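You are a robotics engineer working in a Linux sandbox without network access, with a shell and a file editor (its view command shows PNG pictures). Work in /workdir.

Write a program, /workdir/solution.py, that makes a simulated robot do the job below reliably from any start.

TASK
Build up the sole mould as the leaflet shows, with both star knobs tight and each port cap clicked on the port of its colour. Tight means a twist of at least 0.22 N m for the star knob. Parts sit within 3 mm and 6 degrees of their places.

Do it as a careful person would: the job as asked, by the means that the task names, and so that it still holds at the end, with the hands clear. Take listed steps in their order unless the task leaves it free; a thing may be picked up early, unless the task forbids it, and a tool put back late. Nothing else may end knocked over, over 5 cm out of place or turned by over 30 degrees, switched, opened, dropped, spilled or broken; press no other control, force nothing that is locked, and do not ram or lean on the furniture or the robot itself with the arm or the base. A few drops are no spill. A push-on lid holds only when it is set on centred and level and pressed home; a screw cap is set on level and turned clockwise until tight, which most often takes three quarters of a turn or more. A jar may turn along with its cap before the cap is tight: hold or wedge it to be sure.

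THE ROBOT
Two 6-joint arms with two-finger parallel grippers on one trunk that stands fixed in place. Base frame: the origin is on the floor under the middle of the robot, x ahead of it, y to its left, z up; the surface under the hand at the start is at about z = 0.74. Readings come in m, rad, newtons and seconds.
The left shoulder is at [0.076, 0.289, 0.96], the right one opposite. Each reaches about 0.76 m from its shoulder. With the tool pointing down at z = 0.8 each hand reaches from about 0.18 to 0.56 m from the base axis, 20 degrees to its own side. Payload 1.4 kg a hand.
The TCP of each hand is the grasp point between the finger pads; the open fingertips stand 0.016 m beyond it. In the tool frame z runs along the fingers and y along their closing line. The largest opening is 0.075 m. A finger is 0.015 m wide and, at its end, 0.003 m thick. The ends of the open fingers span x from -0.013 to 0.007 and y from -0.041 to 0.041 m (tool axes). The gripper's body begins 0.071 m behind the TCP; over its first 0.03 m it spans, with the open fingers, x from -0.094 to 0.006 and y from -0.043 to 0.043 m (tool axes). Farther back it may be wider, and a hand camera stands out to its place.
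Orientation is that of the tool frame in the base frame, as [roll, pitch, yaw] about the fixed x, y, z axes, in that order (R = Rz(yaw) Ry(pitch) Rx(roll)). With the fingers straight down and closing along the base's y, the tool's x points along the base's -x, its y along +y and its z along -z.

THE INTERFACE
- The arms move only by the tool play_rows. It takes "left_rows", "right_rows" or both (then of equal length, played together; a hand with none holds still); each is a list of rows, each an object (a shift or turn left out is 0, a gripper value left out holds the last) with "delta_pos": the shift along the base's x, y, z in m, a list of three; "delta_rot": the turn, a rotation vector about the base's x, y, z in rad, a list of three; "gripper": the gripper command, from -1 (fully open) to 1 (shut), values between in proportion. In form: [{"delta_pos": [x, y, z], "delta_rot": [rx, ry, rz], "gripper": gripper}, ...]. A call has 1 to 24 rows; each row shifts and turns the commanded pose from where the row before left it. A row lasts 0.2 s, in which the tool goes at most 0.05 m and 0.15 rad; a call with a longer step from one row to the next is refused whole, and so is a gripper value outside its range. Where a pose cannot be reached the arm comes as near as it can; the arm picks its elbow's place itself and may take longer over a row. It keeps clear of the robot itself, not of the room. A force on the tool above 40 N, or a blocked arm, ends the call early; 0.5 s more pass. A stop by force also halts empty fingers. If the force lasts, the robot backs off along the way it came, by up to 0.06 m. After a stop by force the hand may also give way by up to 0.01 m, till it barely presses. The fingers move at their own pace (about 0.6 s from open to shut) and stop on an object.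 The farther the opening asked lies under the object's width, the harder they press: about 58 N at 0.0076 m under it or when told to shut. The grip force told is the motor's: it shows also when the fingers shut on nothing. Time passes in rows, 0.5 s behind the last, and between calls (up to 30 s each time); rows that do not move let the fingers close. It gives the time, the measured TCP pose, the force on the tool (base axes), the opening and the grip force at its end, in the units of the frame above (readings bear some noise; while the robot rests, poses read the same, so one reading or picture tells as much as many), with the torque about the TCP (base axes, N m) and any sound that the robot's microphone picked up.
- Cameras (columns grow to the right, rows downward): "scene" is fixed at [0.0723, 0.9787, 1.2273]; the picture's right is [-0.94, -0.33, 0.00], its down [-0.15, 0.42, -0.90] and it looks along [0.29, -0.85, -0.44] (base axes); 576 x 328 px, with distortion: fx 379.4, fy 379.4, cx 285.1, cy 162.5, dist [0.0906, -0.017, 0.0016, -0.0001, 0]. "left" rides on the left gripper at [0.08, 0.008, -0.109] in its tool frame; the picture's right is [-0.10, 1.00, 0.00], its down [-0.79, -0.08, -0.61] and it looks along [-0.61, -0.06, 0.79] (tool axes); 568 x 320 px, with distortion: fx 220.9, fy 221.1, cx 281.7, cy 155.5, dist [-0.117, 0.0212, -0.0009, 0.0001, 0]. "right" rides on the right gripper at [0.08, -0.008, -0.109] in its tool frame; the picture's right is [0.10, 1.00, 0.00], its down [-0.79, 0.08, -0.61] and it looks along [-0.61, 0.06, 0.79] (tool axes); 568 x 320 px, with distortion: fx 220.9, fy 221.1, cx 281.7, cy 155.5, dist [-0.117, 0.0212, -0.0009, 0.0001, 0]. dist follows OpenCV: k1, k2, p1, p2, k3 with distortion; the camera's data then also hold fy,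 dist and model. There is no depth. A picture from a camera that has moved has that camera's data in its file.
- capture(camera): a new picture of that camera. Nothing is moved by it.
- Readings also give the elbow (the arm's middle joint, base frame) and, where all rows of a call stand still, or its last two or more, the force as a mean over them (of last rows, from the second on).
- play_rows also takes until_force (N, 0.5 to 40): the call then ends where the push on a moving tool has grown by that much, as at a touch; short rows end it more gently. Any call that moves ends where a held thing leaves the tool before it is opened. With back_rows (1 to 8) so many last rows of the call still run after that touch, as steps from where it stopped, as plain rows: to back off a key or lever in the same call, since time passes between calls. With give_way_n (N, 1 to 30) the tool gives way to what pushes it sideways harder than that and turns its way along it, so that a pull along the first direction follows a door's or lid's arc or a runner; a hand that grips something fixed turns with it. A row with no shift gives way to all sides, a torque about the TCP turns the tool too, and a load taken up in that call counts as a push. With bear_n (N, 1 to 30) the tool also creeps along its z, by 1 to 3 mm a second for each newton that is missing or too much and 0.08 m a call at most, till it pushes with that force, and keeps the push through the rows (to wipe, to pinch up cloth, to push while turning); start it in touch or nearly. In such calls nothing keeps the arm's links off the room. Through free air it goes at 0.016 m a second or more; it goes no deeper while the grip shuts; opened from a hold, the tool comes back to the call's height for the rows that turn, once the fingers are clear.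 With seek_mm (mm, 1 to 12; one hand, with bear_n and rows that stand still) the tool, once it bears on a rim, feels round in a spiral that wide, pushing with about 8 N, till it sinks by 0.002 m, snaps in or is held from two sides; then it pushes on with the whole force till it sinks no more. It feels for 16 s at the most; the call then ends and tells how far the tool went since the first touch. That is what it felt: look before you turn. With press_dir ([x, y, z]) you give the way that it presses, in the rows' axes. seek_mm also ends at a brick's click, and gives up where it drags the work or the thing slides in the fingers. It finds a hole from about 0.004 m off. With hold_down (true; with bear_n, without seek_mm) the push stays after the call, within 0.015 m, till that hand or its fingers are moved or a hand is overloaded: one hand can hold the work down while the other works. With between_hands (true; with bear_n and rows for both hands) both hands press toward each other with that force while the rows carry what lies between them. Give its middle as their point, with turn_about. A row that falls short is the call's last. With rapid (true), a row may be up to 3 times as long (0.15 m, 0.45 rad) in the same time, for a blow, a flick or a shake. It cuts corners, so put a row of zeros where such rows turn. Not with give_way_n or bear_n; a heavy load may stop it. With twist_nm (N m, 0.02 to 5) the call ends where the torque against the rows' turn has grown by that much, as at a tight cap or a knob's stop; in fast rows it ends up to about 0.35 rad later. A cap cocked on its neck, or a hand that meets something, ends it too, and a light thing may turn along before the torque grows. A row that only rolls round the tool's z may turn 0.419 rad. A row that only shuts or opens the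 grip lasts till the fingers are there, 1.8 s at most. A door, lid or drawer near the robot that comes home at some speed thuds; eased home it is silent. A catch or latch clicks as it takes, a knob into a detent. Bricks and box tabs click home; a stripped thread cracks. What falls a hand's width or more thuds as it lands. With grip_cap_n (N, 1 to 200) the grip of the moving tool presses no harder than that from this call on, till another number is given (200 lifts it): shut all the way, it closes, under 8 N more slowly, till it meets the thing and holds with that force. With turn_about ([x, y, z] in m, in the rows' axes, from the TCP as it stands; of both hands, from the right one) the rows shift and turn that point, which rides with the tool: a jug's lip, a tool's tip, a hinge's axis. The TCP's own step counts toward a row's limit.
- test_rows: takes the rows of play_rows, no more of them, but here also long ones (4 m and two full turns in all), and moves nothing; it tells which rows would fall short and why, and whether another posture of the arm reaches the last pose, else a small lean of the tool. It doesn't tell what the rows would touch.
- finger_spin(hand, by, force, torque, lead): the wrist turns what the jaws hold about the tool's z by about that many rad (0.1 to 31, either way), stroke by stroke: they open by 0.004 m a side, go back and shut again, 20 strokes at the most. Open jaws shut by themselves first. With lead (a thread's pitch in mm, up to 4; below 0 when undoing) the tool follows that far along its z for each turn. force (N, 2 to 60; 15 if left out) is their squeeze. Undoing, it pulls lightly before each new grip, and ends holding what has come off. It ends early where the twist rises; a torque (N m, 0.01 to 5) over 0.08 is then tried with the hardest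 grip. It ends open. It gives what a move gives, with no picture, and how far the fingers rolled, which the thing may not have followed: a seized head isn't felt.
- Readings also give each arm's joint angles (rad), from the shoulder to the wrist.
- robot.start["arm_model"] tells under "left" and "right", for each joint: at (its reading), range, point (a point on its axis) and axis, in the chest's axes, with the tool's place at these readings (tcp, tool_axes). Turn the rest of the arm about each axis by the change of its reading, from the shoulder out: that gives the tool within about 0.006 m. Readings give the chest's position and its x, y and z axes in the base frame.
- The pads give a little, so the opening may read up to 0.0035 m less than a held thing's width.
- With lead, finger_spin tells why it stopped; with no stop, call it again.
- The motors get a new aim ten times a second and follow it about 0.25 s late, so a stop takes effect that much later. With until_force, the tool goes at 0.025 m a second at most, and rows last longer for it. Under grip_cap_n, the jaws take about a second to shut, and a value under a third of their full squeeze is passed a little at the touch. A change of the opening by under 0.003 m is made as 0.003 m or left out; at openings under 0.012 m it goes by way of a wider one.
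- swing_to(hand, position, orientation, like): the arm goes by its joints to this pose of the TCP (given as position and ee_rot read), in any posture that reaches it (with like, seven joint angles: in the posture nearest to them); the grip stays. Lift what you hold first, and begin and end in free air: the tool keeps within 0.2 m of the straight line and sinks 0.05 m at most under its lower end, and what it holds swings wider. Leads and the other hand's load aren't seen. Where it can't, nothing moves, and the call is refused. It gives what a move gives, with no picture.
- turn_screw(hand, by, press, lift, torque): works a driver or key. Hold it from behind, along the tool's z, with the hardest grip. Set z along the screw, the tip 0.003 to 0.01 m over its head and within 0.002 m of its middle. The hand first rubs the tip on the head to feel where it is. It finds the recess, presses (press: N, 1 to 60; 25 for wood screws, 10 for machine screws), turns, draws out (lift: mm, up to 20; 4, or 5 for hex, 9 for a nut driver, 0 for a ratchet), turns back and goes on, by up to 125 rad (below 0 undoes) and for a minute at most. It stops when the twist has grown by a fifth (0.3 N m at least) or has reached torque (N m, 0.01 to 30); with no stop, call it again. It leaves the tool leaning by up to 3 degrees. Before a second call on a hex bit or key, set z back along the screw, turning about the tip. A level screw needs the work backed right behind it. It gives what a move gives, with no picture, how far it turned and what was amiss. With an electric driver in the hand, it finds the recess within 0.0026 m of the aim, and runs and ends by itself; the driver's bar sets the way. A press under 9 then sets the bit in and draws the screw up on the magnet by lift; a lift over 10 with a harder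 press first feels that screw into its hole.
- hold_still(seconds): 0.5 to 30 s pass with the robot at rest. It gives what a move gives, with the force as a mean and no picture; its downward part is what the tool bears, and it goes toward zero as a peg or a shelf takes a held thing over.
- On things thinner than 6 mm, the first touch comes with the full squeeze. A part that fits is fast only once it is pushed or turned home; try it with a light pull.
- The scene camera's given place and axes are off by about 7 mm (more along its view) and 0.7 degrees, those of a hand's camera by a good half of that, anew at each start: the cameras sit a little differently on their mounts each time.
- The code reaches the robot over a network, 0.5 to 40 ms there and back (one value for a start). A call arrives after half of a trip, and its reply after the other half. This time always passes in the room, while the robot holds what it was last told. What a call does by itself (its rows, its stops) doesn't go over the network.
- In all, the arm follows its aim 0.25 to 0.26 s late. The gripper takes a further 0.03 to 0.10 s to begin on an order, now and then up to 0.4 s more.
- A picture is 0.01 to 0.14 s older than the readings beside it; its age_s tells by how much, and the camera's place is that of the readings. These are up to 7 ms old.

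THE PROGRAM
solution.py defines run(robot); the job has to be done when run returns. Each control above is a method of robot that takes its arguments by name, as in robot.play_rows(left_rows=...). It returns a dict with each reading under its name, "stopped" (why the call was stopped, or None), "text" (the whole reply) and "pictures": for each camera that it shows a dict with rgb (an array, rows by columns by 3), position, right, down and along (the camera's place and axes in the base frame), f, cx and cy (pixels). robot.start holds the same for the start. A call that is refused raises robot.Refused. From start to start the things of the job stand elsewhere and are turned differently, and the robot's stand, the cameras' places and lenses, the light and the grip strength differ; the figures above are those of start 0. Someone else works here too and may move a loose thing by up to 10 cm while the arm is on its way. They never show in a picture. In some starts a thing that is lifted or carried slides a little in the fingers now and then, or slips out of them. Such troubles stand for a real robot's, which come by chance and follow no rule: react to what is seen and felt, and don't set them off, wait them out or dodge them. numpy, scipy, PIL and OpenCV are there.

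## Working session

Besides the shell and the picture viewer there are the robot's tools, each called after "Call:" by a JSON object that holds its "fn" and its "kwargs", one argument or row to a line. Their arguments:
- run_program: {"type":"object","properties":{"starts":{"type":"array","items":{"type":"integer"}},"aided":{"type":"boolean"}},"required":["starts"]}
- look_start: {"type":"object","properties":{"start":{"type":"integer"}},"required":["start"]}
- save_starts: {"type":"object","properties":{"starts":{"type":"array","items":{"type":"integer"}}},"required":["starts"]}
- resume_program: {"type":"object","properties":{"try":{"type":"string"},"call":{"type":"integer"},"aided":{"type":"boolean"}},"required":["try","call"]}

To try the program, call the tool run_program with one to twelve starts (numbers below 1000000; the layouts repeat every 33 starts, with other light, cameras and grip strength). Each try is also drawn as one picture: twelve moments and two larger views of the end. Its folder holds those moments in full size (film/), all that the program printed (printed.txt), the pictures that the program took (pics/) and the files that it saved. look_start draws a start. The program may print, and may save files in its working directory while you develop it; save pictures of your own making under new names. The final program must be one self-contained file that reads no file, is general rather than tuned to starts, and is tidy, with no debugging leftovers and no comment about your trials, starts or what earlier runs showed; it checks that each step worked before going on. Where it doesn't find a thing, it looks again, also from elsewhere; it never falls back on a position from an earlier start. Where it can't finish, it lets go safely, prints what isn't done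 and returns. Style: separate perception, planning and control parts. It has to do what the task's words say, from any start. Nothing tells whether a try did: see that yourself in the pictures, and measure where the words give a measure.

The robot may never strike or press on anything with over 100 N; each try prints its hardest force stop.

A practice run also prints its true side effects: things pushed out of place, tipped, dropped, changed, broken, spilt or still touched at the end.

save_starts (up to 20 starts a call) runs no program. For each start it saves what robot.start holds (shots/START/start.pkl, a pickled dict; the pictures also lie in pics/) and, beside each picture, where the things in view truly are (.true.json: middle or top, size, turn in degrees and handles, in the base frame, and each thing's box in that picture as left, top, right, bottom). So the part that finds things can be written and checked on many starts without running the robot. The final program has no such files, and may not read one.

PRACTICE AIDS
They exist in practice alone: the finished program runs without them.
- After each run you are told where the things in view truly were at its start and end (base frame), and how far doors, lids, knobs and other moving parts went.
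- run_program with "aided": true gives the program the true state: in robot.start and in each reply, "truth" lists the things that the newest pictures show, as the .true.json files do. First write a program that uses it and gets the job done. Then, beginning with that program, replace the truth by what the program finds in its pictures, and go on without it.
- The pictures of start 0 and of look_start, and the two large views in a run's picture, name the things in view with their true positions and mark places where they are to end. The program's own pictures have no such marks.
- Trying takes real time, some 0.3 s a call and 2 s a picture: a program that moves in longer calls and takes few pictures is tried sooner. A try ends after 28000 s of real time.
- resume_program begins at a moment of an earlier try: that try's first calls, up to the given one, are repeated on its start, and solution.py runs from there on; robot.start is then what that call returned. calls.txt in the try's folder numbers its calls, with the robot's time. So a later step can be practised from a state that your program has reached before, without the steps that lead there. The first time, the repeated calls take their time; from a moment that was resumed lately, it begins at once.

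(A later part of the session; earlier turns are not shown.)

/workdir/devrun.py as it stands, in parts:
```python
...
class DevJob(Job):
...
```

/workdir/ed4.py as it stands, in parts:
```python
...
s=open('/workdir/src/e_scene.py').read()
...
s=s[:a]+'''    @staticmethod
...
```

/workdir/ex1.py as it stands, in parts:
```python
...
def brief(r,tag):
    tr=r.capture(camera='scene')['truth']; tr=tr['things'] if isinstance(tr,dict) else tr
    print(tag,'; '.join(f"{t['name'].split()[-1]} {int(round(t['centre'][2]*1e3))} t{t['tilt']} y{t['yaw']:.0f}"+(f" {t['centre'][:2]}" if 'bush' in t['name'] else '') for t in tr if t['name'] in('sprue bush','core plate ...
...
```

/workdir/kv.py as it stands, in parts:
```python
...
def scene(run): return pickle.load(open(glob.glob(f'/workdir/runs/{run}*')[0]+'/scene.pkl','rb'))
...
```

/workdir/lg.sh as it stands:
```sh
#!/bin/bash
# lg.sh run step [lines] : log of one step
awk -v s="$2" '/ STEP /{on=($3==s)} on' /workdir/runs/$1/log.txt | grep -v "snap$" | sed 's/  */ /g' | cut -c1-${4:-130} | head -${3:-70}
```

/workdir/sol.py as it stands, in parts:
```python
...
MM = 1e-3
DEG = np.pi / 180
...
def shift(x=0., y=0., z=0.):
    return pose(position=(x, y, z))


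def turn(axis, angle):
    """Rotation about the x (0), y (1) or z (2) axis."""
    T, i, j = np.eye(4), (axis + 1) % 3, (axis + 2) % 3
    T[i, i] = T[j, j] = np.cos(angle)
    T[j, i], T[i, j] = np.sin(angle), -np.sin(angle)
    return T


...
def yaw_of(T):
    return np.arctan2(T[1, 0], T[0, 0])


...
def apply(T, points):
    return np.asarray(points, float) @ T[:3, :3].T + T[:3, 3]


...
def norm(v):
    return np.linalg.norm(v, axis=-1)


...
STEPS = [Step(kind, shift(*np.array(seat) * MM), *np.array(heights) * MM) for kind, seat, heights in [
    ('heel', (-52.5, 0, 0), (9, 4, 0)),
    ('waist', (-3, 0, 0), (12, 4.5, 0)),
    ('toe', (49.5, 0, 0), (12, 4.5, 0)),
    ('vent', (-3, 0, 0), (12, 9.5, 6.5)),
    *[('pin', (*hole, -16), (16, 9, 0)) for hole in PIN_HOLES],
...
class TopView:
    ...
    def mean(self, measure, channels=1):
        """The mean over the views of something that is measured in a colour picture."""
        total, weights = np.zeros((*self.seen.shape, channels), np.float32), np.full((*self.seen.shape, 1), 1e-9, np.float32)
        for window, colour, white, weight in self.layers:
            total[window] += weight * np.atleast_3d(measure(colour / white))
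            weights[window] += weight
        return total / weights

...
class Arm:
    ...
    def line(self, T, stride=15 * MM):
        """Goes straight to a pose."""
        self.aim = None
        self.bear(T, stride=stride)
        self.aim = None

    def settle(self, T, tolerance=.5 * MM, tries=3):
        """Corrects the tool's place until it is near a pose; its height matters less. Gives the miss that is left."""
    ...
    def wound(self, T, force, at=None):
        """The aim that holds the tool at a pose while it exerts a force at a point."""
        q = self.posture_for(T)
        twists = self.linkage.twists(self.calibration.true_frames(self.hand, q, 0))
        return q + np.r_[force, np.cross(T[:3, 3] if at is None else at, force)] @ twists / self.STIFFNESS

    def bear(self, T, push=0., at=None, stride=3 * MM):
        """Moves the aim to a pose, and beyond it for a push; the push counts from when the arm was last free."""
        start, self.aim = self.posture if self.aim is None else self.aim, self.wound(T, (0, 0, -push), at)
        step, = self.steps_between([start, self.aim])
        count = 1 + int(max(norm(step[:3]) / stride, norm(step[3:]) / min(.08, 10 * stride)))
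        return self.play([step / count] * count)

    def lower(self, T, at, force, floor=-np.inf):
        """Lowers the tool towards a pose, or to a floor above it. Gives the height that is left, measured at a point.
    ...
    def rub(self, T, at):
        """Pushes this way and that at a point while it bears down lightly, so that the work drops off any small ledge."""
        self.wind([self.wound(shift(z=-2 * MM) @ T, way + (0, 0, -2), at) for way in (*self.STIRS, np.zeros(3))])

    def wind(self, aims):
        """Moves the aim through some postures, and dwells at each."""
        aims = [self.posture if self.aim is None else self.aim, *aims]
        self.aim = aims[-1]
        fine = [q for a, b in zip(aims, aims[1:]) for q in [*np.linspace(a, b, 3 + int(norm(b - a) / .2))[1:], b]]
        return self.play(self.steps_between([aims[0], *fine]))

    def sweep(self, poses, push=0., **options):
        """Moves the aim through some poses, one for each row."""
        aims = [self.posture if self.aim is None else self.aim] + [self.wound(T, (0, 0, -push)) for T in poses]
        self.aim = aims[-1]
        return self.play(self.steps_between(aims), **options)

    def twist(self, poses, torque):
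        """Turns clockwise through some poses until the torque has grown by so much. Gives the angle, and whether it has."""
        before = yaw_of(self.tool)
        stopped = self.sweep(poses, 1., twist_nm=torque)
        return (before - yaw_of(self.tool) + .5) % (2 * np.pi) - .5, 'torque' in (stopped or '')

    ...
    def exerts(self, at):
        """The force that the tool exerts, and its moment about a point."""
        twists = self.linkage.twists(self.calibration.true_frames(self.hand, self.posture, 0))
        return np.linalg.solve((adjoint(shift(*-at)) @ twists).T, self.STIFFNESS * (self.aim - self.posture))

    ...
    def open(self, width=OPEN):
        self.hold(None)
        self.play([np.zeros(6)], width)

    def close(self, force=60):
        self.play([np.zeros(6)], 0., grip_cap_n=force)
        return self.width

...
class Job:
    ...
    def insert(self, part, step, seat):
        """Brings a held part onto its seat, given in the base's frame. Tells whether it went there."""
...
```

View /workdir/v/a.png

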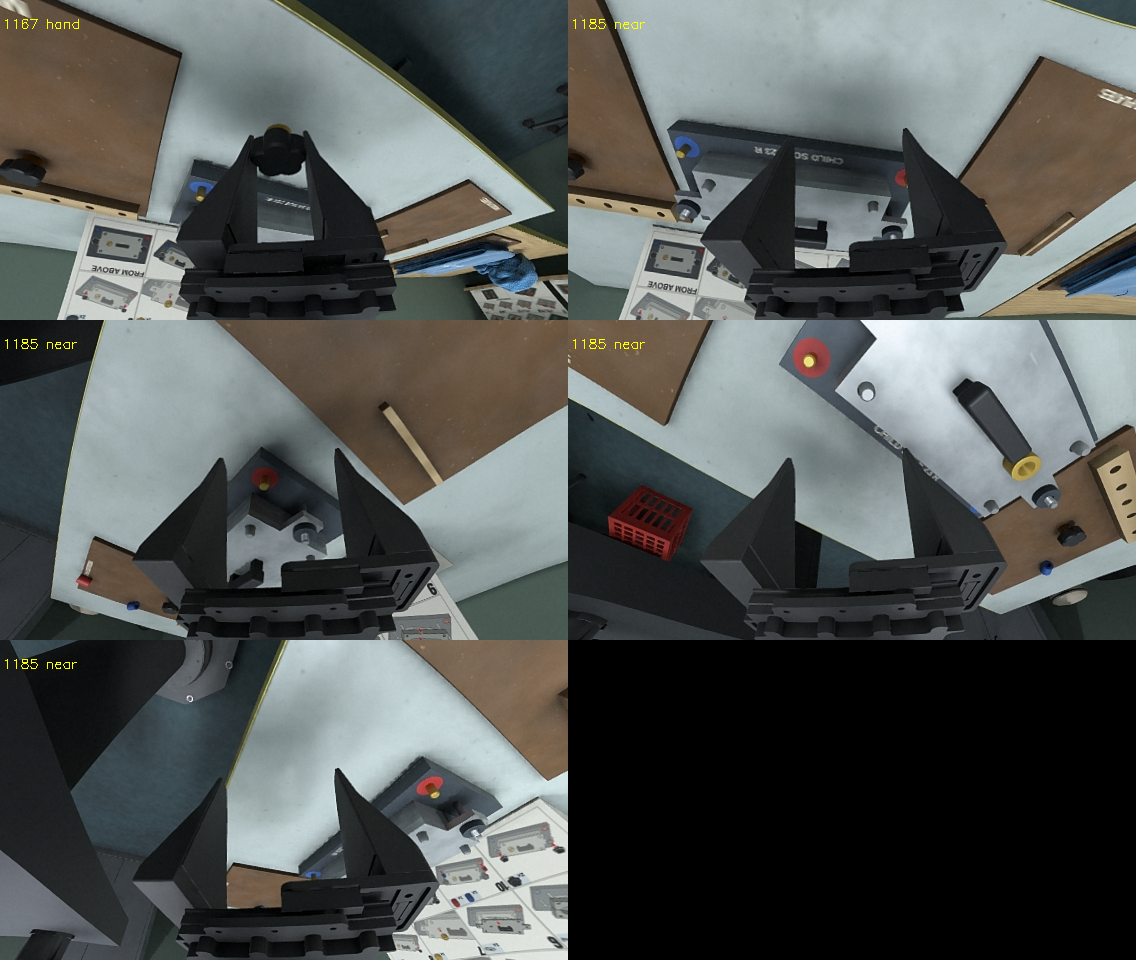

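```bash
cd /workdir && grep -n "heard" runs/044_start84/texts.txt | cut -c1-220; awk '/^\[9[4-9][0-9]\]|^\[1[01][0-9][0-9]\]/' runs/044_start84/log.txt | sed 's/  */ /g' | cut -c1-120 | tail -32; grep capture runs/044_start84/calls.txt | awk '$1>750 && $1<1185{printf "%s ",$1}'
```

```text
956:1140 play_rows [('left_rows', 24), ('twist_nm', 0.5)] stopped in row 12 (left hand): the torque grew by the amount asked; the commanded pose is now the measured one F[-0.5, -0.2, -0.2] M[-0.1, 0.06, -0.07] w0.0321 | 
[982] stroke 185 False 0.033 0.08
[991] stroke 185 False 0.0325 0.11
[1000] stroke 185 False 0.032 0.1
[1009] stroke 185 False 0.0325 0.07
[1018] stroke 185 False 0.0326 0.07
[1027] stroke 186 False 0.033 0.06
[1036] stroke 169 False 0.033 0.08
[1039] knob False 1.0
[1048] stroke 186 False 0.0321 0.03
[1056] stroke 186 False 0.0326 0.1
[1065] stroke 186 False 0.033 0.08
[1073] stroke 184 False 0.033 0.12
[1082] stroke 186 False 0.0326 0.03
[1090] stroke 186 False 0.032 0.05
[1099] stroke 185 False 0.0326 0.06
[1106] stroke 185 False 0.033 0.04
[1115] stroke 185 False 0.033 0.08
[1124] stroke 185 False 0.0326 0.1
[1132] stroke 186 False 0.0321 -0.04
[1140] stroke 83 True 0.0321 -0.07
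[1143] knob True 0.6
[1151] stroke 91 True 0.0325 -0.09
[1154] knob True 0.7
[1161] stroke 1 True 0.0321 -0.16
[1164] knob True 0.6
[1175] stroke 3 True 0.0325 -0.22
[1178] knob True 0.7
[1178] snap
[1178] STEP 11 sprue t 1573.0
[1183] on seat 2 0.00 paint 0.00 ends 0.0 height 0.0
[1191] on seat 4 0.02 paint 0.00 ends 0.0 height 0.3
[1197] inspect sprue ['0.07'] paint 0.00 ends 0.0 lean 0 [ 0.2 -1.3 0.2]
754 758 759 764 767 770 779 782 786 802 805 806 809 812 817 825 828 831 849 853 854 859 863 866 875 879 882 896 899 902 908 916 920 923 939 943 1044 1146 1157 1169 1180 1183 
```

```bash
cd /workdir; sed -n 956p runs/044_start84/texts.txt | cut -c200-520; sed -n 950,962p runs/044_start84/texts.txt | cut -c1-150; cat ex1.py; ls v | head -40
```

```text
-0.07] w0.0321 | heard: thud stopped in row 12 (left hand): the torque grew by the amount asked; the commanded pose is now the measured one
1134 play_rows [('left_rows', 1)] None F[-2.0, -0.1, 0.6] M[-0.01, 0.04, 0.01] w0.0522 | 
1135 play_rows [('left_rows', 24)] None F[4.5, -0.2, -1.0] M[0.01, -0.05, -0.09] w0.0522 | 
1136 play_rows [('left_rows', 1)] None F[3.2, -1.8, -0.3] M[-0.02, 0.0, 0.0] w0.0522 | 
1137 play_rows [('left_rows', 1)] None F[2.0, -1.1, 0.1] M[0.0, 0.03, 0.03] w0.0522 | 
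1138 play_rows [('left_rows', 1)] None F[-0.7, 0.1, 0.5] M[-0.03, 0.01, 0.0] w0.0522 | 
1139 play_rows [('left_rows', 1), ('grip_cap_n', 60)] None F[-2.0, 0.4, 0.7] M[-0.04, -0.31, 0.03] w0.0321 | 
1140 play_rows [('left_rows', 24), ('twist_nm', 0.5)] stopped in row 12 (left hand): the torque grew by the amount asked; the commanded pose is now th
1141 play_rows [('left_rows', 1)] None F[0.9, 0.8, 0.4] M[-0.11, -0.02, -0.05] w0.0321 | 
1142 play_rows [('left_rows', 1)] None F[-0.8, 0.0, 1.3] M[0.03, -0.01, -0.01] w0.0522 | 
1143 play_rows [('left_rows', 4)] None F[-0.5, 0.2, 0.0] M[0.01, -0.01, -0.01] w0.0522 | 
1144 play_rows [('left_rows', 7)] None F[2.0, -1.1, 0.4] M[0.01, 0.03, -0.06] w0.0522 | 
1145 play_rows [('left_rows', 1)] None F[-0.8, 0.9, 0.7] M[0.0, -0.01, -0.02] w0.0522 | 
1147 play_rows [('left_rows', 3)] None F[-4.9, 4.5, -0.3] M[0.04, -0.05, -0.06] w0.0522 | 
from devrun import *
def state(r,tag):
    tr=r.capture(camera='scene')['truth']; tr=tr['things'] if isinstance(tr,dict) else tr
    out=[]
    for t in tr:
        if t['name'] in('sprue bush','core plate','star knob','clamp collar','mould base'): out.append(f"{t['name'].split()[-1]} {np.round(np.array(t['centre'])*1e3,1).tolist()} t{t['tilt']} y{t['yaw']}")
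    print(tag,'; '.join(out))
def curve(robot,hand='left',steps=60,da=.05,limit=.8):
    sc=pickle.load(open('/workdir/runs/036_start47/snap949.pkl','rb'))['scene']
    spy=Spy(robot); spy.note=lambda *a:None
    arm=Arm(spy,hand,sc.calibration); state(spy,'start')
    T0=arm.tool; c=apply(sc.base,(-.113,0,0)); y0=yaw_of(T0)
    for k in range(1,steps):
        T=shift(*c)@turn(2,-k*da)@shift(*-c)@T0
        arm.sweep([T,T,T],1.)
        m=arm.reply[hand+'_moment'][2]; ex=arm.exerts(c)[5]
        if k>30 or k%10==0: print(k,round(k*da/DEG),'turned',round(((y0-yaw_of(arm.tool)+1)%(2*np.pi)-1)/DEG,1),'M',m,'ex',round(ex,2))
        if abs(m)>.1 or k%10==0: state(spy,'   ')
        if abs(m)>limit: break
    state(spy,'end')
def brief(r,tag):
    tr=r.capture(camera='scene')['truth']; tr=tr['things'] if isinstance(tr,dict) else tr
    print(tag,'; '.join(f"{t['name'].split()[-1]} {int(round(t['centre'][2]*1e3))} t{t['tilt']} y{t['yaw']:.0f}"+(f" {t['centre'][:2]}" if 'bush' in t['name'] else '') for t in tr if t['name'] in('sprue bush','core plate','clamp collar','star knob')))
def job47(robot,h1=.95,h2=2.4):
    job=DevJob(robot,('036_start47',1247)); sc=job.scene
    for p in sc.parts:
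        if p.name=='sprue': p.seat=STEPS[11].seat
    kn=sorted([p for p in sc.parts if p.name=='knob'],key=lambda p:p.seat[0,3])
    kn[0].seat=shift(z=h1*MM)@STEPS[14].seat; kn[1].seat=shift(z=h2*MM)@STEPS[15].seat
    arm=job.arms['left']; arm.open(.052); arm.line(shift(z=HOVER)@arm.tool,10*MM); job.working='left'
    return job,kn
a.png
b.png
c.png
cal_0.pkl
cal_15.pkl
cal_17.pkl
cal_18.pkl
cal_2.pkl
cal_23.pkl
cal_26.pkl
cal_29.pkl
cal_31.pkl
cal_32.pkl
cal_5.pkl
cal_6.pkl
k.pkl
left.png
m1.png
mos_17.pkl
mos_2.pkl
mos_23.pkl
mos_26.pkl
mos_29.pkl
mos_31.pkl
mos_32.pkl
mos_6.pkl
o.txt
o1.txt
o2.txt
r1.txt
r2.txt
r_008_start15.png
r_008_start18.png
r_008_start5.png
right.png
sc_0.pkl
sc_15.pkl
sc_17.pkl
sc_18.pkl
sc_2.pkl
```

```bash
cd /workdir && cat > ex2.py <<'E'
from devrun import *
from ex1 import brief
def job84(robot,n=1139):
    job=DevJob(robot,('044_start84',1178)); job.spy.n=n; sc=job.scene
    for p in sc.parts:
        if p.name=='sprue': p.seat=STEPS[11].seat
    kn=sorted([p for p in sc.parts if p.name=='knob'],key=lambda p:p.seat[0,3]); job.working='left'
    return job,kn
def fine(job,x,da=.04,steps=45,limit=.5,rows=3,every=1):
    arm=job.arms['left']; T0=arm.tool; c=apply(job.scene.base,(x,0,0)); y0=yaw_of(T0)
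    for k in range(1,steps):
        T=shift(*c)@turn(2,-k*da)@shift(*-c)@T0
        arm.sweep([T]*rows,1.)
        m=arm.reply['left_moment'][2]; ex=arm.exerts(c)[5]; heard=arm.reply['text'].partition('heard:')[2][:20]
        tag=f"{k*da/DEG:.0f} {((y0-yaw_of(arm.tool)+1)%(2*np.pi)-1)/DEG:.1f} M{m} ex{ex:.2f} {heard}"
        if k%every==0 and k*da>.5 or heard: brief(job.spy,tag)
        if abs(ex)>limit or heard: break
E
cat > solution.py <<'E'
import sys; sys.path.insert(0,'/workdir')
from ex2 import *
def run(robot):
    job,kn=job84(robot); brief(job.spy,'start'); fine(job,.113)
E
```

```text
(no output)
```

Call:
{"fn": "resume_program", "kwargs": {
  "try": "runs/044_start84",
  "call": 1139,
  "aided": true
}}

```text
start 84: the program ran to its end; ended at 1567 s after 57 calls; force stops 0; side effects: md knob0 is still touched; picture: runs/046_start84/film.png
truly, at the start (base frame, m): mould base middle [0.373, 0.103, 0.775], turned 86.0 degrees; outer side ring middle [0.292, 0.448, 0.76], turned -99.0 degrees; inner side ring middle [0.373, 0.46, 0.76], turned -101.0 degrees; core plate middle [0.479, 0.417, 0.774], turned -99.0 degrees; heel insert middle [0.293, -0.079, 0.754], turned -175.0 degrees; waist insert middle [0.362, -0.208, 0.754], turned 161.0 degrees; toe insert middle [0.443, -0.305, 0.754], turned -19.0 degrees; vent plug middle [0.349, -0.132, 0.755], turned 61.0 degrees; guide pin middle [0.515, -0.1, 0.777], turned -90.0 degrees; guide pin middle [0.515, -0.142, 0.777], turned -90.0 degrees; guide pin middle [0.515, -0.184, 0.777], turned -90.0 degrees; guide pin middle [0.515, -0.226, 0.777], turned -90.0 degrees; sprue bush middle [0.272, -0.221, 0.759], turned -114.0 degrees; clamp collar middle [0.385, -0.148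, 0.752], turned -90.0 degrees; clamp collar middle [0.432, -0.231, 0.752], turned -161.0 degrees; star knob middle [0.444, -0.091, 0.76], turned 11.0 degrees
truly, at the end (base frame, m): mould base middle [0.373, 0.103, 0.775], turned 86.0 degrees; outer side ring middle [0.4, 0.101, 0.774], turned 85.0 degrees; inner side ring middle [0.345, 0.106, 0.774], turned 86.0 degrees; core plate middle [0.372, 0.103, 0.801], turned 86.0 degrees; heel insert middle [0.369, 0.052, 0.768], turned 85.0 degrees; waist insert middle [0.373, 0.101, 0.768], turned 86.0 degrees; toe insert middle [0.376, 0.152, 0.768], turned 86.0 degrees; vent plug middle [0.373, 0.1, 0.769], turned 95.0 degrees; guide pin middle [0.325, 0.027, 0.775], turned 74.0 degrees; guide pin middle [0.408, 0.02, 0.775], turned 142.0 degrees; sprue bush middle [0.376, 0.152, 0.797], turned -136.0 degrees; clamp collar middle [0.381, 0.216, 0.798], turned -29.0 degrees; clamp collar middle [0.364, -0.01, 0.798], turned -135.0 degrees; star knob middle [0.382, 0.216, 0.814], turned 134.0 degrees; star knob middle [0.364, -0.009, 0.815], turned 88.0 degrees; red port cap middle [0.385, -0.275, 0.76], turned -90.0 degrees
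ate 800 t0 y86; bush 797 t0 y-136 [0.376, 0.152]; collar 798 t0 y-29; collar 798 t0 y-135; knob 814 t0 y172
39 37.7 M0.0 ex-0.19  plate 800 t0 y86; bush 797 t0 y-136 [0.376, 0.152]; collar 798 t0 y-29; collar 798 t0 y-135; knob 814 t0 y170
41 40.1 M0.01 ex-0.18  plate 800 t0 y86; bush 797 t0 y-136 [0.376, 0.152]; collar 798 t0 y-29; collar 798 t0 y-135; knob 814 t0 y168
44 41.8 M0.05 ex-0.35  plate 800 t0 y86; bush 797 t0 y-136 [0.376, 0.152]; collar 798 t0 y-29; collar 798 t0 y-135; knob 814 t0 y166
46 44.5 M0.05 ex-0.23  plate 801 t0 y86; bush 797 t0 y-136 [0.376, 0.152]; collar 798 t0 y-29; collar 798 t0 y-135; knob 814 t0 y163
48 47.0 M0.07 ex-0.13  plate 801 t0 y86; bush 797 t0 y-136 [0.376, 0.152]; collar 798 t0 y-29; collar 798 t0 y-135; knob 814 t0 y161
50 49.2 M0.07 ex-0.13  plate 801 t0 y86; bush 797 t0 y-136 [0.376, 0.152]; collar 798 t0 y-29; collar 798 t0 y-135; knob 814 t0 y159
53 51.4 M0.1 ex-0.17  plate 801 t0 y86; bush 797 t0 y-136 [0.376, 0.152]; collar 798 t0 y-29; collar 798 t0 y-135; knob 814 t0 y157
55 53.3 M0.07 ex-0.27  plate 801 t0 y86; bush 797 t0 y-136 [0.376, 0.152]; collar 798 t0 y-29; collar 798 t0 y-135; knob 814 t0 y155
57 55.4 M0.17 ex-0.30  plate 801 t0 y86; bush 797 t0 y-136 [0.376, 0.152]; collar 798 t0 y-29; collar 798 t0 y-135; knob 814 t0 y153
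60 57.7 M0.16 ex-0.29  plate 801 t0 y86; bush 797 t0 y-136 [0.376, 0.152]; collar 798 t0 y-29; collar 798 t0 y-135; knob 814 t0 y150
62 60.1 M0.16 ex-0.29  plate 801 t0 y86; bush 797 t0 y-136 [0.376, 0.152]; collar 798 t0 y-29; collar 798 t0 y-135; knob 814 t0 y148
64 62.5 M0.18 ex-0.20  plate 801 t0 y86; bush 797 t0 y-136 [0.376, 0.152]; collar 798 t0 y-29; collar 798 t0 y-135; knob 814 t0 y146
66 64.1 M0.18 ex-0.33  plate 801 t0 y86; bush 797 t0 y-136 [0.376, 0.152]; collar 798 t0 y-29; collar 798 t0 y-135; knob 814 t0 y144
69 66.2 M0.17 ex-0.39  plate 801 t0 y86; bush 797 t0 y-136 [0.376, 0.152]; collar 798 t0 y-29; collar 798 t0 y-135; knob 814 t0 y142
71 68.4 M0.24 ex-0.41  plate 801 t0 y86; bush 797 t0 y-136 [0.376, 0.152]; collar 798 t0 y-29; collar 798 t0 y-135; knob 814 t0 y140
73 70.7 M0.31 ex-0.42  plate 801 t0 y86; bush 797 t0 y-136 [0.376, 0.152]; collar 798 t0 y-29; collar 798 t0 y-135; knob 814 t0 y138
76 72.7 M0.36 ex-0.46  plate 801 t0 y86; bush 797 t0 y-136 [0.376, 0.152]; collar 798 t0 y-29; collar 798 t0 y-135; knob 814 t0 y136
78 74.6 M0.35 ex-0.52  plate 801 t0 y86; bush 797 t0 y-136 [0.376, 0.152]; collar 798 t0 y-29; collar 798 t0 y-135; knob 814 t0 y134
```

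```bash
cd /workdir && cat >> ex2.py <<'E'
def sprue(job):
    tr=job.spy.capture(camera='scene')['truth']; tr=tr['things'] if isinstance(tr,dict) else tr
    b=[t for t in tr if t['name']=='sprue bush']
    return b and (round(b[0]['centre'][2]*1e3),b[0]['yaw'])
def cycles(job,x,rates,torque=.5,back=True):
    arm=job.arms['left']; T0=arm.tool; c=apply(job.scene.base,(x,0,0)); out=[]
    P=lambda a: shift(*c)@turn(2,-a)@shift(*-c)@T0
    for da in rates:
        a=0
        while a<3:
            turned,tight=arm.twist([P(a+k*da) for k in range(1,25) if a+k*da<3.1],torque); a+=24*da
            heard=arm.reply['text'].partition('heard:')[2][:8]
            if tight or heard: break
        a=(yaw_of(T0)-yaw_of(arm.tool)+.5)%(2*np.pi)-.5; s=sprue(job)
        out.append(f'{da}:{a/DEG:.0f} {s}{heard}')
        if not s or s[0]!=797: break
        arm.bear(arm.tool); arm.sweep([P(b) for b in np.linspace(a,0,14)[1:]]+[P(0)]*2,1.); s2=sprue(job)
        if s2!=s: out.append(f'back{s2}')
        if not s2 or s2[0]!=797: break
    print(' | '.join(out))
E
cat > solution.py <<'E'
import sys; sys.path.insert(0,'/workdir')
from ex2 import *
def run(robot):
    job,kn=job84(robot); cycles(job,.113,[.135]*25)
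E
```

```text
(no output)
```

Call:
{"fn": "resume_program", "kwargs": {
  "try": "runs/044_start84",
  "call": 1139,
  "aided": true
}}

```text
start 84: the program ran to its end; ended at 1725 s after 125 calls; force stops 0; side effects: md knob0 is still touched; picture: runs/047_start84/film.png
truly, at the start (base frame, m): mould base middle [0.373, 0.103, 0.775], turned 86.0 degrees; outer side ring middle [0.292, 0.448, 0.76], turned -99.0 degrees; inner side ring middle [0.373, 0.46, 0.76], turned -101.0 degrees; core plate middle [0.479, 0.417, 0.774], turned -99.0 degrees; heel insert middle [0.293, -0.079, 0.754], turned -175.0 degrees; waist insert middle [0.362, -0.208, 0.754], turned 161.0 degrees; toe insert middle [0.443, -0.305, 0.754], turned -19.0 degrees; vent plug middle [0.349, -0.132, 0.755], turned 61.0 degrees; guide pin middle [0.515, -0.1, 0.777], turned -90.0 degrees; guide pin middle [0.515, -0.142, 0.777], turned -90.0 degrees; guide pin middle [0.515, -0.184, 0.777], turned -90.0 degrees; guide pin middle [0.515, -0.226, 0.777], turned -90.0 degrees; sprue bush middle [0.272, -0.221, 0.759], turned -114.0 degrees; clamp collar middle [0.385, -0.148, 0.752], turned -90.0 degrees; clamp collar middle [0.432, -0.231, 0.752], turned -161.0 degrees; star knob middle [0.444, -0.091, 0.76], turned 11.0 degrees
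truly, at the end (base frame, m): mould base middle [0.373, 0.103, 0.775], turned 86.0 degrees; outer side ring middle [0.4, 0.101, 0.774], turned 86.0 degrees; inner side ring middle [0.345, 0.105, 0.774], turned 86.0 degrees; core plate middle [0.372, 0.103, 0.8], turned 86.0 degrees; guide pin middle [0.337, 0.186, 0.775], turned -105.0 degrees; guide pin middle [0.42, 0.18, 0.775], turned -128.0 degrees; guide pin middle [0.324, 0.026, 0.775], turned 74.0 degrees; guide pin middle [0.408, 0.02, 0.775], turned 143.0 degrees; sprue bush middle [0.367, 0.14, 0.797], turned -129.0 degrees; clamp collar middle [0.381, 0.216, 0.798], turned -29.0 degrees; clamp collar middle [0.364, -0.009, 0.798], turned -135.0 degrees; star knob middle [0.381, 0.216, 0.815], turned -152.0 degrees; star knob middle [0.364, -0.009, 0.815], turned 89.0 degrees; red port cap middle [0.385, -0.275, 0.76], turned -90.0 degrees; blue port cap middle [0.483, -0.24, 0.757], turned -22.0 degrees; mould plate board middle [0.4, 0.43, 0.75], turned -99.0 degrees
0.135:83 (797, -136.0) | 0.135:81 (797, -136.0) | 0.135:81 (797, -136.0) | 0.135:82 (797, -136.0) | 0.135:81 (797, -136.0) | 0.135:81 (797, -136.0) | 0.135:81 (797, -136.0) | 0.135:81 (797, -128.0) | back(797, -129.0) | 0.135:81 (797, -129.0) | 0.135:83 (797, -129.0) | 0.135:81 (797, -129.0) | 0.135:81 (797, -129.0) | 0.135:80 (797, -129.0) | 0.135:81 (797, -129.0) | 0.135:81 (797, -129.0) | 0.135:80 (797, -129.0) | 0.135:81 (797, -129.0) | 0.135:81 (797, -129.0) | 0.135:81 (797, -129.0) | 0.135:82 (797, -129.0) | 0.135:81 (797, -129.0) | 0.135:83 (797, -129.0) | 0.135:83 (797, -129.0) | 0.135:82 (797, -129.0) | 0.135:83 (797, -129.0)
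```

```bash
cd /workdir && cat >> ex2.py <<'E'
def where(job):
    tr=job.spy.capture(camera='scene')['truth']; tr=tr['things'] if isinstance(tr,dict) else tr
    b=[t for t in tr if t['name']=='sprue bush']
    return b and (*np.round(np.array(b[0]['centre'])*1e3).tolist(),b[0]['yaw'])
def shuttle(job,x,plans):
    arm=job.arms['left']; T0=arm.tool; c=apply(job.scene.base,(x,0,0)); s0=where(job)
    P=lambda a: shift(*c)@turn(2,-a*DEG)@shift(*-c)@T0
    now=0
    for lo,hi,da,n in plans:
        arm.sweep([P(b) for b in np.linspace(now,lo,14)[1:]],1.); now=lo; ms=[]
        for i in range(n):
            k=int(np.ceil((hi-lo)/da))
            arm.sweep([P(b) for b in np.linspace(lo,hi,k+1)[1:]],1.); ms.append(arm.reply['left_moment'][2]); a=(yaw_of(T0)-yaw_of(arm.tool)+.5)%(2*np.pi)-.5
            arm.sweep([P(b) for b in np.linspace(hi,lo,k+1)[1:]],1.)
            if i%4==3:
                s=where(job)
                if s!=s0:
                    print((lo,hi,da),'changed by',i,s0,s); s0=s
                    if not s or abs(s[0]-376)+abs(s[1]-152)+abs(s[2]-797)>2: return
        print((lo,hi,da),'ok',n,'M',np.round(np.mean(ms),2),round(a/DEG))
E
cat > solution.py <<'E'
import sys; sys.path.insert(0,'/workdir')
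from ex2 import *
def run(robot):
    job,kn=job84(robot); shuttle(job,.113,[(62,82,7.7,60),(0,35,7.7,40),(30,58,7.7,60)])
E
```

```text
(no output)
```

Call:
{"fn": "resume_program", "kwargs": {
  "try": "runs/044_start84",
  "call": 1139,
  "aided": true
}}

```text
start 84: the program ran to its end; ended at 1956 s after 364 calls; force stops 0; side effects: md knob0 is still touched; picture: runs/048_start84/film.png
truly, at the start (base frame, m): mould base middle [0.373, 0.103, 0.775], turned 86.0 degrees; outer side ring middle [0.292, 0.448, 0.76], turned -99.0 degrees; inner side ring middle [0.373, 0.46, 0.76], turned -101.0 degrees; core plate middle [0.479, 0.417, 0.774], turned -99.0 degrees; heel insert middle [0.293, -0.079, 0.754], turned -175.0 degrees; waist insert middle [0.362, -0.208, 0.754], turned 161.0 degrees; toe insert middle [0.443, -0.305, 0.754], turned -19.0 degrees; vent plug middle [0.349, -0.132, 0.755], turned 61.0 degrees; guide pin middle [0.515, -0.1, 0.777], turned -90.0 degrees; guide pin middle [0.515, -0.142, 0.777], turned -90.0 degrees; guide pin middle [0.515, -0.184, 0.777], turned -90.0 degrees; guide pin middle [0.515, -0.226, 0.777], turned -90.0 degrees; sprue bush middle [0.272, -0.221, 0.759], turned -114.0 degrees; clamp collar middle [0.385, -0.148, 0.752], turned -90.0 degrees; clamp collar middle [0.432, -0.231, 0.752], turned -161.0 degrees; star knob middle [0.444, -0.091, 0.76], turned 11.0 degrees
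truly, at the end (base frame, m): mould base middle [0.373, 0.103, 0.775], turned 86.0 degrees; outer side ring middle [0.401, 0.102, 0.774], turned 86.0 degrees; inner side ring middle [0.345, 0.106, 0.774], turned 86.0 degrees; core plate middle [0.373, 0.103, 0.8], turned 86.0 degrees; guide pin middle [0.337, 0.186, 0.775], turned -102.0 degrees; guide pin middle [0.421, 0.18, 0.775], turned -128.0 degrees; guide pin middle [0.325, 0.027, 0.775], turned 74.0 degrees; guide pin middle [0.408, 0.02, 0.775], turned 142.0 degrees; sprue bush middle [0.377, 0.152, 0.797], turned -135.0 degrees; clamp collar middle [0.382, 0.216, 0.798], turned -28.0 degrees; clamp collar middle [0.365, -0.009, 0.798], turned -134.0 degrees; star knob middle [0.382, 0.216, 0.814], turned 173.0 degrees; star knob middle [0.364, -0.009, 0.815], turned 91.0 degrees; red port cap middle [0.385, -0.275, 0.76], turned -90.0 degrees; blue port cap middle [0.483, -0.24, 0.757], turned -22.0 degrees; mould plate board middle [0.4, 0.43, 0.75], turned -99.0 degrees
(62, 82, 7.7) ok 60 M 0.49 79
(0, 35, 7.7) ok 40 M 0.07 34
(30, 58, 7.7) changed by 27 (376.0, 152.0, 797.0, -136.0) (377.0, 152.0, 797.0, -136.0)
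(30, 58, 7.7) changed by 55 (377.0, 152.0, 797.0, -136.0) (377.0, 152.0, 797.0, -135.0)
(30, 58, 7.7) ok 60 M 0.18 57
```

```bash
cd /workdir && cat >> ex2.py <<'E'
def many(job,x,plans):
    arm=job.arms['left']; T0=arm.tool; c=apply(job.scene.base,(x,0,0)); s0=where(job)
    P=lambda a: shift(*c)@turn(2,-a)@shift(*-c)@T0
    for da,torque,n in plans:
        angles=[]
        for i in range(n):
            turned,tight=arm.twist([P(k*da) for k in range(1,25) if k*da<3.1],torque)
            a=(yaw_of(T0)-yaw_of(arm.tool)+.5)%(2*np.pi)-.5; angles.append(a/DEG); heard=arm.reply['text'].partition('heard:')[2][:8]
            arm.bear(arm.tool); arm.sweep([P(b) for b in np.linspace(a,0,12)[1:]]+[P(0)],1.); heard2=arm.reply['text'].partition('heard:')[2][:8]
            if i%4==3 or heard or heard2:
                s=where(job)
                if not s or np.abs(np.subtract(s,s0)).max()>2: return print((da,torque),'EVENT by',i,s0,s,heard,'/',heard2,np.round(angles[-4:]))
        print((da,torque),'ok',n,np.round(np.mean(angles)))
E
cat > solution.py <<'E'
import sys; sys.path.insert(0,'/workdir')
from ex2 import *
def run(robot):
    job,kn=job84(robot); many(job,.113,[(.134,.28,80),(.134,.5,80)])
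E
```

```text
(no output)
```

Call:
{"fn": "resume_program", "kwargs": {
  "try": "runs/044_start84",
  "call": 1139,
  "aided": true
}}

```text
start 84: the program ran to its end; ended at 1614 s after 40 calls; force stops 0; side effects: md knob0 is still touched; picture: runs/049_start84/film.png
truly, at the start (base frame, m): mould base middle [0.373, 0.103, 0.775], turned 86.0 degrees; outer side ring middle [0.292, 0.448, 0.76], turned -99.0 degrees; inner side ring middle [0.373, 0.46, 0.76], turned -101.0 degrees; core plate middle [0.479, 0.417, 0.774], turned -99.0 degrees; heel insert middle [0.293, -0.079, 0.754], turned -175.0 degrees; waist insert middle [0.362, -0.208, 0.754], turned 161.0 degrees; toe insert middle [0.443, -0.305, 0.754], turned -19.0 degrees; vent plug middle [0.349, -0.132, 0.755], turned 61.0 degrees; guide pin middle [0.515, -0.1, 0.777], turned -90.0 degrees; guide pin middle [0.515, -0.142, 0.777], turned -90.0 degrees; guide pin middle [0.515, -0.184, 0.777], turned -90.0 degrees; guide pin middle [0.515, -0.226, 0.777], turned -90.0 degrees; sprue bush middle [0.272, -0.221, 0.759], turned -114.0 degrees; clamp collar middle [0.385, -0.148, 0.752], turned -90.0 degrees; clamp collar middle [0.432, -0.231, 0.752], turned -161.0 degrees; star knob middle [0.444, -0.091, 0.76], turned 11.0 degrees
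truly, at the end (base frame, m): mould base middle [0.373, 0.103, 0.775], turned 86.0 degrees; outer side ring middle [0.4, 0.102, 0.774], turned 86.0 degrees; inner side ring middle [0.345, 0.106, 0.774], turned 86.0 degrees; core plate middle [0.373, 0.104, 0.8], turned 86.0 degrees; guide pin middle [0.337, 0.187, 0.775], turned -106.0 degrees; guide pin middle [0.42, 0.18, 0.775], turned -128.0 degrees; guide pin middle [0.324, 0.027, 0.775], turned 75.0 degrees; guide pin middle [0.408, 0.021, 0.775], turned 142.0 degrees; sprue bush middle [0.37, 0.137, 0.806], turned 179.0 degrees; clamp collar middle [0.382, 0.216, 0.798], turned -27.0 degrees; clamp collar middle [0.364, -0.009, 0.798], turned -136.0 degrees; star knob middle [0.381, 0.216, 0.815], turned -154.0 degrees; star knob middle [0.364, -0.009, 0.815], turned 87.0 degrees; red port cap middle [0.385, -0.275, 0.76], turned -90.0 degrees; blue port cap middle [0.483, -0.24, 0.757], turned -22.0 degrees; mould plate board middle [0.4, 0.43, 0.75], turned -99.0 degrees
(0.134, 0.28) EVENT by 11 (376.0, 152.0, 797.0, -136.0) (370.0, 137.0, 806.0, 179.0)  /  [68. 68. 68. 69.]
```

```bash
cd /workdir && cat > solution.py <<'E'
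import sys; sys.path.insert(0,'/workdir')
from ex2 import *
def run(robot):
    job,kn=job84(robot); shuttle(job,.113,[(52,70,7.7,48),(36,70,7.7,48),(0,70,7.7,48)])
E
```

```text
(no output)
```

Call:
{"fn": "resume_program", "kwargs": {
  "try": "runs/044_start84",
  "call": 1139,
  "aided": true
}}

```text
start 84: the program ran to its end; ended at 1541 s after 11 calls; force stops 0; side effects: md knob0 is still touched; picture: runs/050_start84/film.png
truly, at the start (base frame, m): mould base middle [0.373, 0.103, 0.775], turned 86.0 degrees; outer side ring middle [0.292, 0.448, 0.76], turned -99.0 degrees; inner side ring middle [0.373, 0.46, 0.76], turned -101.0 degrees; core plate middle [0.479, 0.417, 0.774], turned -99.0 degrees; heel insert middle [0.293, -0.079, 0.754], turned -175.0 degrees; waist insert middle [0.362, -0.208, 0.754], turned 161.0 degrees; toe insert middle [0.443, -0.305, 0.754], turned -19.0 degrees; vent plug middle [0.349, -0.132, 0.755], turned 61.0 degrees; guide pin middle [0.515, -0.1, 0.777], turned -90.0 degrees; guide pin middle [0.515, -0.142, 0.777], turned -90.0 degrees; guide pin middle [0.515, -0.184, 0.777], turned -90.0 degrees; guide pin middle [0.515, -0.226, 0.777], turned -90.0 degrees; sprue bush middle [0.272, -0.221, 0.759], turned -114.0 degrees; clamp collar middle [0.385, -0.148, 0.752], turned -90.0 degrees; clamp collar middle [0.432, -0.231, 0.752], turned -161.0 degrees; star knob middle [0.444, -0.091, 0.76], turned 11.0 degrees
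truly, at the end (base frame, m): mould base middle [0.372, 0.104, 0.775], turned 86.0 degrees; outer side ring middle [0.4, 0.102, 0.774], turned 86.0 degrees; inner side ring middle [0.344, 0.106, 0.774], turned 86.0 degrees; core plate middle [0.371, 0.104, 0.8], turned 86.0 degrees; guide pin middle [0.336, 0.187, 0.775], turned -106.0 degrees; guide pin middle [0.42, 0.18, 0.775], turned -128.0 degrees; guide pin middle [0.324, 0.027, 0.775], turned 75.0 degrees; guide pin middle [0.408, 0.021, 0.775], turned 142.0 degrees; sprue bush middle [0.366, 0.155, 0.797], turned -104.0 degrees; clamp collar middle [0.38, 0.217, 0.798], turned -28.0 degrees; clamp collar middle [0.363, -0.009, 0.798], turned -134.0 degrees; star knob middle [0.38, 0.216, 0.815], turned 144.0 degrees; star knob middle [0.363, -0.009, 0.815], turned 89.0 degrees; red port cap middle [0.385, -0.275, 0.76], turned -90.0 degrees; blue port cap middle [0.483, -0.24, 0.757], turned -22.0 degrees; mould plate board middle [0.4, 0.43, 0.75], turned -99.0 degrees
(52, 70, 7.7) changed by 3 (376.0, 152.0, 797.0, -136.0) (366.0, 155.0, 797.0, -104.0)
```

```bash
cd /workdir && cp final.py solution.py; for r in runs/044_start8[1345789] runs/044_start82 runs/044_start90 runs/036_start*; do echo -n "$(basename $r): "; awk '/STEP 1[45]/{on=1} on&&/fitted True/&&k<2{printf "f%s ",$4;k++} / stroke /{s+=$3; n++} /\] knob (True|False)/{printf "%d%s(%d) ",s,($3=="True"?"T":"f"),n; s=0;n=0} END{print ""}' $r/log.txt; done
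```

```text
044_start81: f4.5 f5.5 2018f(16) 2126T(12) 92T(1) 2T(1) 6T(1) 
044_start83: f6.1 f5.7 1996T(11) 2132T(24) 4T(1) 6T(1) 3T(1) 
044_start84: f6.1 f5.6 2021f(11) 2123T(12) 91T(1) 1T(1) 3T(1) 
044_start85: f5.2 f6.1 1996T(11) 2122T(22) 4T(1) 7T(1) 3T(1) 
044_start87: f6.0 f6.3 1996T(11) 2125T(12) 4T(1) 5T(1) 4T(1) 
044_start88: f6.5 f6.5 2020f(11) 2127T(17) 92T(1) 3T(1) 4T(1) 
044_start89: f7.0 f7.0 2019f(11) 2125T(18) 88T(1) 2T(1) 4T(1) 
044_start82: f6.1 f5.8 2023f(11) 2121T(12) 92T(1) 2T(1) 7T(1) 
044_start90: f5.2 f5.7 2020f(11) 2123T(12) 87T(1) 2T(1) 5T(1) 
036_start36: f6.2 f4.1 1622f(9) 2158T(12) 602T(4) 52T(1) 2T(1) 4T(1) 
036_start37: f6.1 f5.9 1621f(9) 1994T(11) 475T(4) 101T(1) 5T(1) 3T(1) 
036_start38: f8.3 f6.2 1624f(11) 2167T(12) 606T(5) 46T(1) 1T(1) 5T(1) 
036_start40: f5.4 f6.3 1626f(10) 2166T(12) 590T(4) 48T(1) 2T(1) 4T(1) 
036_start41: f6.7 f7.1 1622f(17) 2157T(12) 601T(6) 53T(1) 3T(1) 3T(1) 
036_start42: f5.9 f5.5 1621f(9) 2164T(12) 595T(4) 44T(1) 4T(1) 4T(1) 
036_start43: f6.6 f6.8 1626f(9) 2162T(16) 472T(4) 63T(1) 4T(1) 10T(1) 
036_start44: f5.6 f6.0 1624f(9) 2166T(15) 476T(4) 66T(1) 3T(1) 4T(1) 
036_start45: f6.6 f6.1 1626f(9) 2161T(16) 475T(4) 67T(1) 3T(1) 9T(1) 
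036_start46: f6.3 f6.1 1625f(9) 1995T(11) 613T(4) 213T(2) 1T(1) 4T(1) 
036_start47: f7.2 f5.9 1619f(9) 2167T(12) 594T(4) 58T(1) 3T(1) 2T(1) 
036_start68: f4.7 f6.9 1621f(9) 2154T(12) 595T(4) 53T(1) 2T(1) 3T(1) 
```

```bash
cd /workdir && for s in 83 85 87 84 88; do echo == $s; ./lg.sh 044_start$s 12 60 120 | grep -E "lower|fitted|TRUE|on seat|hand " | tail -6; ./lg.sh 044_start$s 14 60 120 | grep -E "lower|fitted|TRUE|pull" | tail -4; done
```

```text
== 83
[1335] lower 0 N [ 0.8 0.4 1.3 -0.1 -0.2 0. ] -1.7
[1336] lower 0 N [ 0.2 0.8 -1. -0.1 -0.2 0.1] -0.4
[1337] lower 0 N [-0. 0.3 -1. -0.1 -0.2 0. ] -0.2
[1339] fitted True -1.0
[1348] on seat 2 0.90 paint 0.96 ends 0.0 height 0.3
[1349] TRUE collar [-113. -1. 36.] z [32. 41.] tilt 1 yaw 188.0
[1427] lower 0 N [-0.6 -0.6 1.4 -0.1 0.1 -0. ] -1.1
[1428] lower 0 N [-0.7 -0.5 1.4 -0.1 0.1 -0. ] -1.6
== 85
[974] lower 0 N [-0.1 -0.5 5.4 -0.2 -0.1 -0. ] 0.6
[975] lower 0 N [ 0.2 -0.3 -0.2 -0.1 -0. -0.1] -0.8
[976] lower 0 N [ 0.1 -0.9 -0.1 -0.1 -0. -0.1] -1.4
[978] fitted True -0.1
[987] on seat 2 0.75 paint 0.77 ends 0.0 height 0.1
[988] TRUE collar [-113.3 0.7 36. ] z [32. 41.] tilt 1 yaw 68.0
[1090] lower 4 N [-0.4 1.3 5.2 0.1 0.1 0.2] -7.9
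[1093] pull 0.20048944908868105 4.072704591588472 [-8.7, 1.3, -5.2]
[1094] fitted True 5.2
[1098] TRUE knob [-113.4 -0.3 60. ] z [47. 72.] tilt 0 yaw 4.0
== 87
[832] lower 0 N [ 1.1 0.1 0.7 -0.1 -0.3 0.2] -1.6
[833] lower 2 N [ 0.9 -0.3 0.3 -0.1 -0.3 0.1] -3.4
[834] lower 4 N [ 1.1 -0.9 0.1 -0.3 -0.1 0. ] -6.3
[836] fitted True 0.1
[844] on seat 2 0.82 paint 0.93 ends 0.0 height 0.4
[845] TRUE collar [-113.1 1.1 36. ] z [32. 41.] tilt 1 yaw -9.0
[930] lower 4 N [-0.1 -0.4 6. -0.3 -0.3 -0. ] -6.6
[933] pull 0.9963529626357825 4.304944667449061 [-0.5, -0.2, -5.2]
[934] fitted True 6.0
[938] TRUE knob [-113.1 0.1 60. ] z [47. 72.] tilt 0 yaw 74.0
== 84
[793] lower 0 N [ 1.2 -0. 4.4 -0.1 -0.3 -0.1] -1.5
[794] lower 0 N [ 0.4 -0.1 -0.4 -0.1 -0.4 -0.1] -0.4
[795] lower 0 N [ 0.4 -0.3 -0.5 -0.1 -0.3 -0.1] -0.8
[797] fitted True -0.5
[805] on seat 2 0.74 paint 0.35 ends 0.0 height 0.4
[806] TRUE collar [-113.4 1.1 36. ] z [32. 40.] tilt 0 yaw -221.0
[888] lower 4 N [-0.6 -0.1 6.1 0. -0.1 -0. ] -7.3
[891] pull 0.4940565145081788 3.804730459362262 [-5.6, -5.6, -5.6]
[892] fitted True 6.1
[896] TRUE knob [-112.4 1.2 60. ] z [47. 72.] tilt 0 yaw -142.0
== 88
[913] lower 0 N [ 0.4 0.2 1.6 -0.2 0.1 -0.2] -2.3
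[914] lower 0 N [ 0.5 0.2 -0.7 -0.1 0. -0.2] -2.3
[915] lower 0 N [ 0.5 0.3 -0.6 -0.1 0. -0.2] -2.5
[917] fitted True -0.6
[925] on seat 2 0.76 paint 0.68 ends 0.0 height 0.2
[926] TRUE collar [-112. -0.3 36. ] z [32. 40.] tilt 0 yaw 43.0
[1012] lower 4 N [-0.4 -0.3 6.5 0.2 0.2 -0. ] -7.1
[1015] pull 0.508761286915016 5.695917995262098 [-0.4, -1.5, -3.9]
[1016] fitted True 6.5
[1020] TRUE knob [-112.9 0. 60. ] z [47. 72.] tilt 0 yaw -72.0
```

```bash
cd /workdir && ./lg.sh 044_start87 12 40 120 | grep -E "collar (left|right)|STEP"; grep -E "^83[3-9] " runs/044_start87/texts.txt | cut -c1-110; ls runs/044_start87/snap* | tr '\n' ' '; sed -n 276,284p src/h_job.py
cat > ex3.py <<'E'
from devrun import *
def collar(job,hand):
    tr=job.spy.capture(camera=hand)['truth']; tr=tr['things'] if isinstance(tr,dict) else tr
    c=apply(job.scene.base,(-.113,0,.036))
    b=[t for t in tr if t['name']=='clamp collar' and norm(t['centre']-c)<.02]
    return '?' if not b else 'L' if b[0]['tilt']>0 or b[0]['foot_top_z'][1]>.8025 else '.'
def trials(robot,snap,hand,variants,n=12):
    job=DevJob(robot,snap); arm=job.arms[hand]; T0=arm.tool; c=apply(job.scene.base,(-.113,0,.036)); rng=np.random.default_rng(0)
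    for name,f in variants.items():
        out=''
        for i in range(n):
            a=rng.uniform(0,6.3); T=shift(*(np.cos(a)*MM,np.sin(a)*MM,0))@T0
            arm.line(shift(z=5*MM)@arm.tool); arm.settle(shift(z=5*MM)@T,.4*MM,2)
            arm.lower(T,c,lambda h:0 if h<0 else 4)
            f(arm,T,c); arm.line(shift(z=3*MM)@T0); out+=collar(job,hand)
            arm.settle(T0,.7*MM); arm.close()
        print(name,out)
def v0(arm,T,c): arm.bear(arm.tool); arm.open(.038)
def v1(arm,T,c): arm.rub(T,c); arm.bear(arm.tool); arm.open(.038)
def v2(arm,T,c): arm.rub(T,c); arm.open(.038)
def v3(arm,T,c):
    arm.wind([arm.wound(shift(z=-2*MM)@T,2*way+(0,0,-4),c) for way in (*arm.STIRS,np.zeros(3))]); arm.open(.038)
E
```

```text
[798] STEP 12 collar t 959.3
[805] collar left tight False cost 0.7 tilt 0 touch [ 0. 0. 13.]
833 play_rows [('left_rows', 3)] None F[-0.7, 0.4, 2.6] M[-0.01, -0.02, -0.01] w0.0212 | 
834 play_rows [('left_rows', 3)] None F[5.1, -0.4, 6.4] M[-0.03, 0.07, 0.01] w0.0212 | 
835 play_rows [('left_rows', 24)] None F[-2.6, 1.8, 1.2] M[0.04, 0.04, -0.03] w0.0212 | 
836 play_rows [('left_rows', 3)] None F[-0.3, -0.2, 2.1] M[0.0, 0.0, 0.02] w0.0212 | 
837 play_rows [('left_rows', 3)] None F[-2.7, -0.4, 0.6] M[0.0, 0.0, 0.02] w0.0212 | 
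838 play_rows [('left_rows', 1)] None F[2.0, 0.6, 0.2] M[0.0, 0.05, 0.01] w0.0382 | 
839 play_rows [('left_rows', 5)] None F[0.6, 0.0, -0.1] M[0.02, -0.01, -0.01] w0.0382 | 
runs/044_start87/snap1218.pkl runs/044_start87/snap1226.pkl runs/044_start87/snap1345.pkl runs/044_start87/snap1442.pkl runs/044_start87/snap146.pkl runs/044_start87/snap199.pkl runs/044_start87/snap261.pkl runs/044_start87/snap305.pkl runs/044_start87/snap356.pkl runs/044_start87/snap439.pkl runs/044_start87/snap490.pkl runs/044_start87/snap545.pkl runs/044_start87/snap551.pkl runs/044_start87/snap623.pkl runs/044_start87/snap673.pkl runs/044_start87/snap722.pkl runs/044_start87/snap798.pkl runs/044_start87/snap845.pkl runs/044_start87/snap895.pkl runs/044_start87/snap938.pkl runs/044_start87/snap99.pkl     def let_go(self, part):
        """Takes the strain out of the arm, opens the fingers and lifts them clear."""
        arm = self.arms[part.hand]
        arm.bear(arm.tool, part.kind.mass * GRAVITY)
        part.lay(self.held_pose(part))
        part.hand = None
        arm.open(min(part.grasp.opening, part.grasp.width + 14 * MM))
        arm.line(shift(z=HOVER) @ arm.tool, 10 * MM)
```

```bash
cd /workdir && cat > solution.py <<'E'
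import sys; sys.path.insert(0,'/workdir')
from ex3 import *
def run(robot):
    trials(robot,('044_start87',845),'left',dict(norub=v0,now=v1,pressed=v2,hard=v3),16)
E
```

```text
(no output)
```

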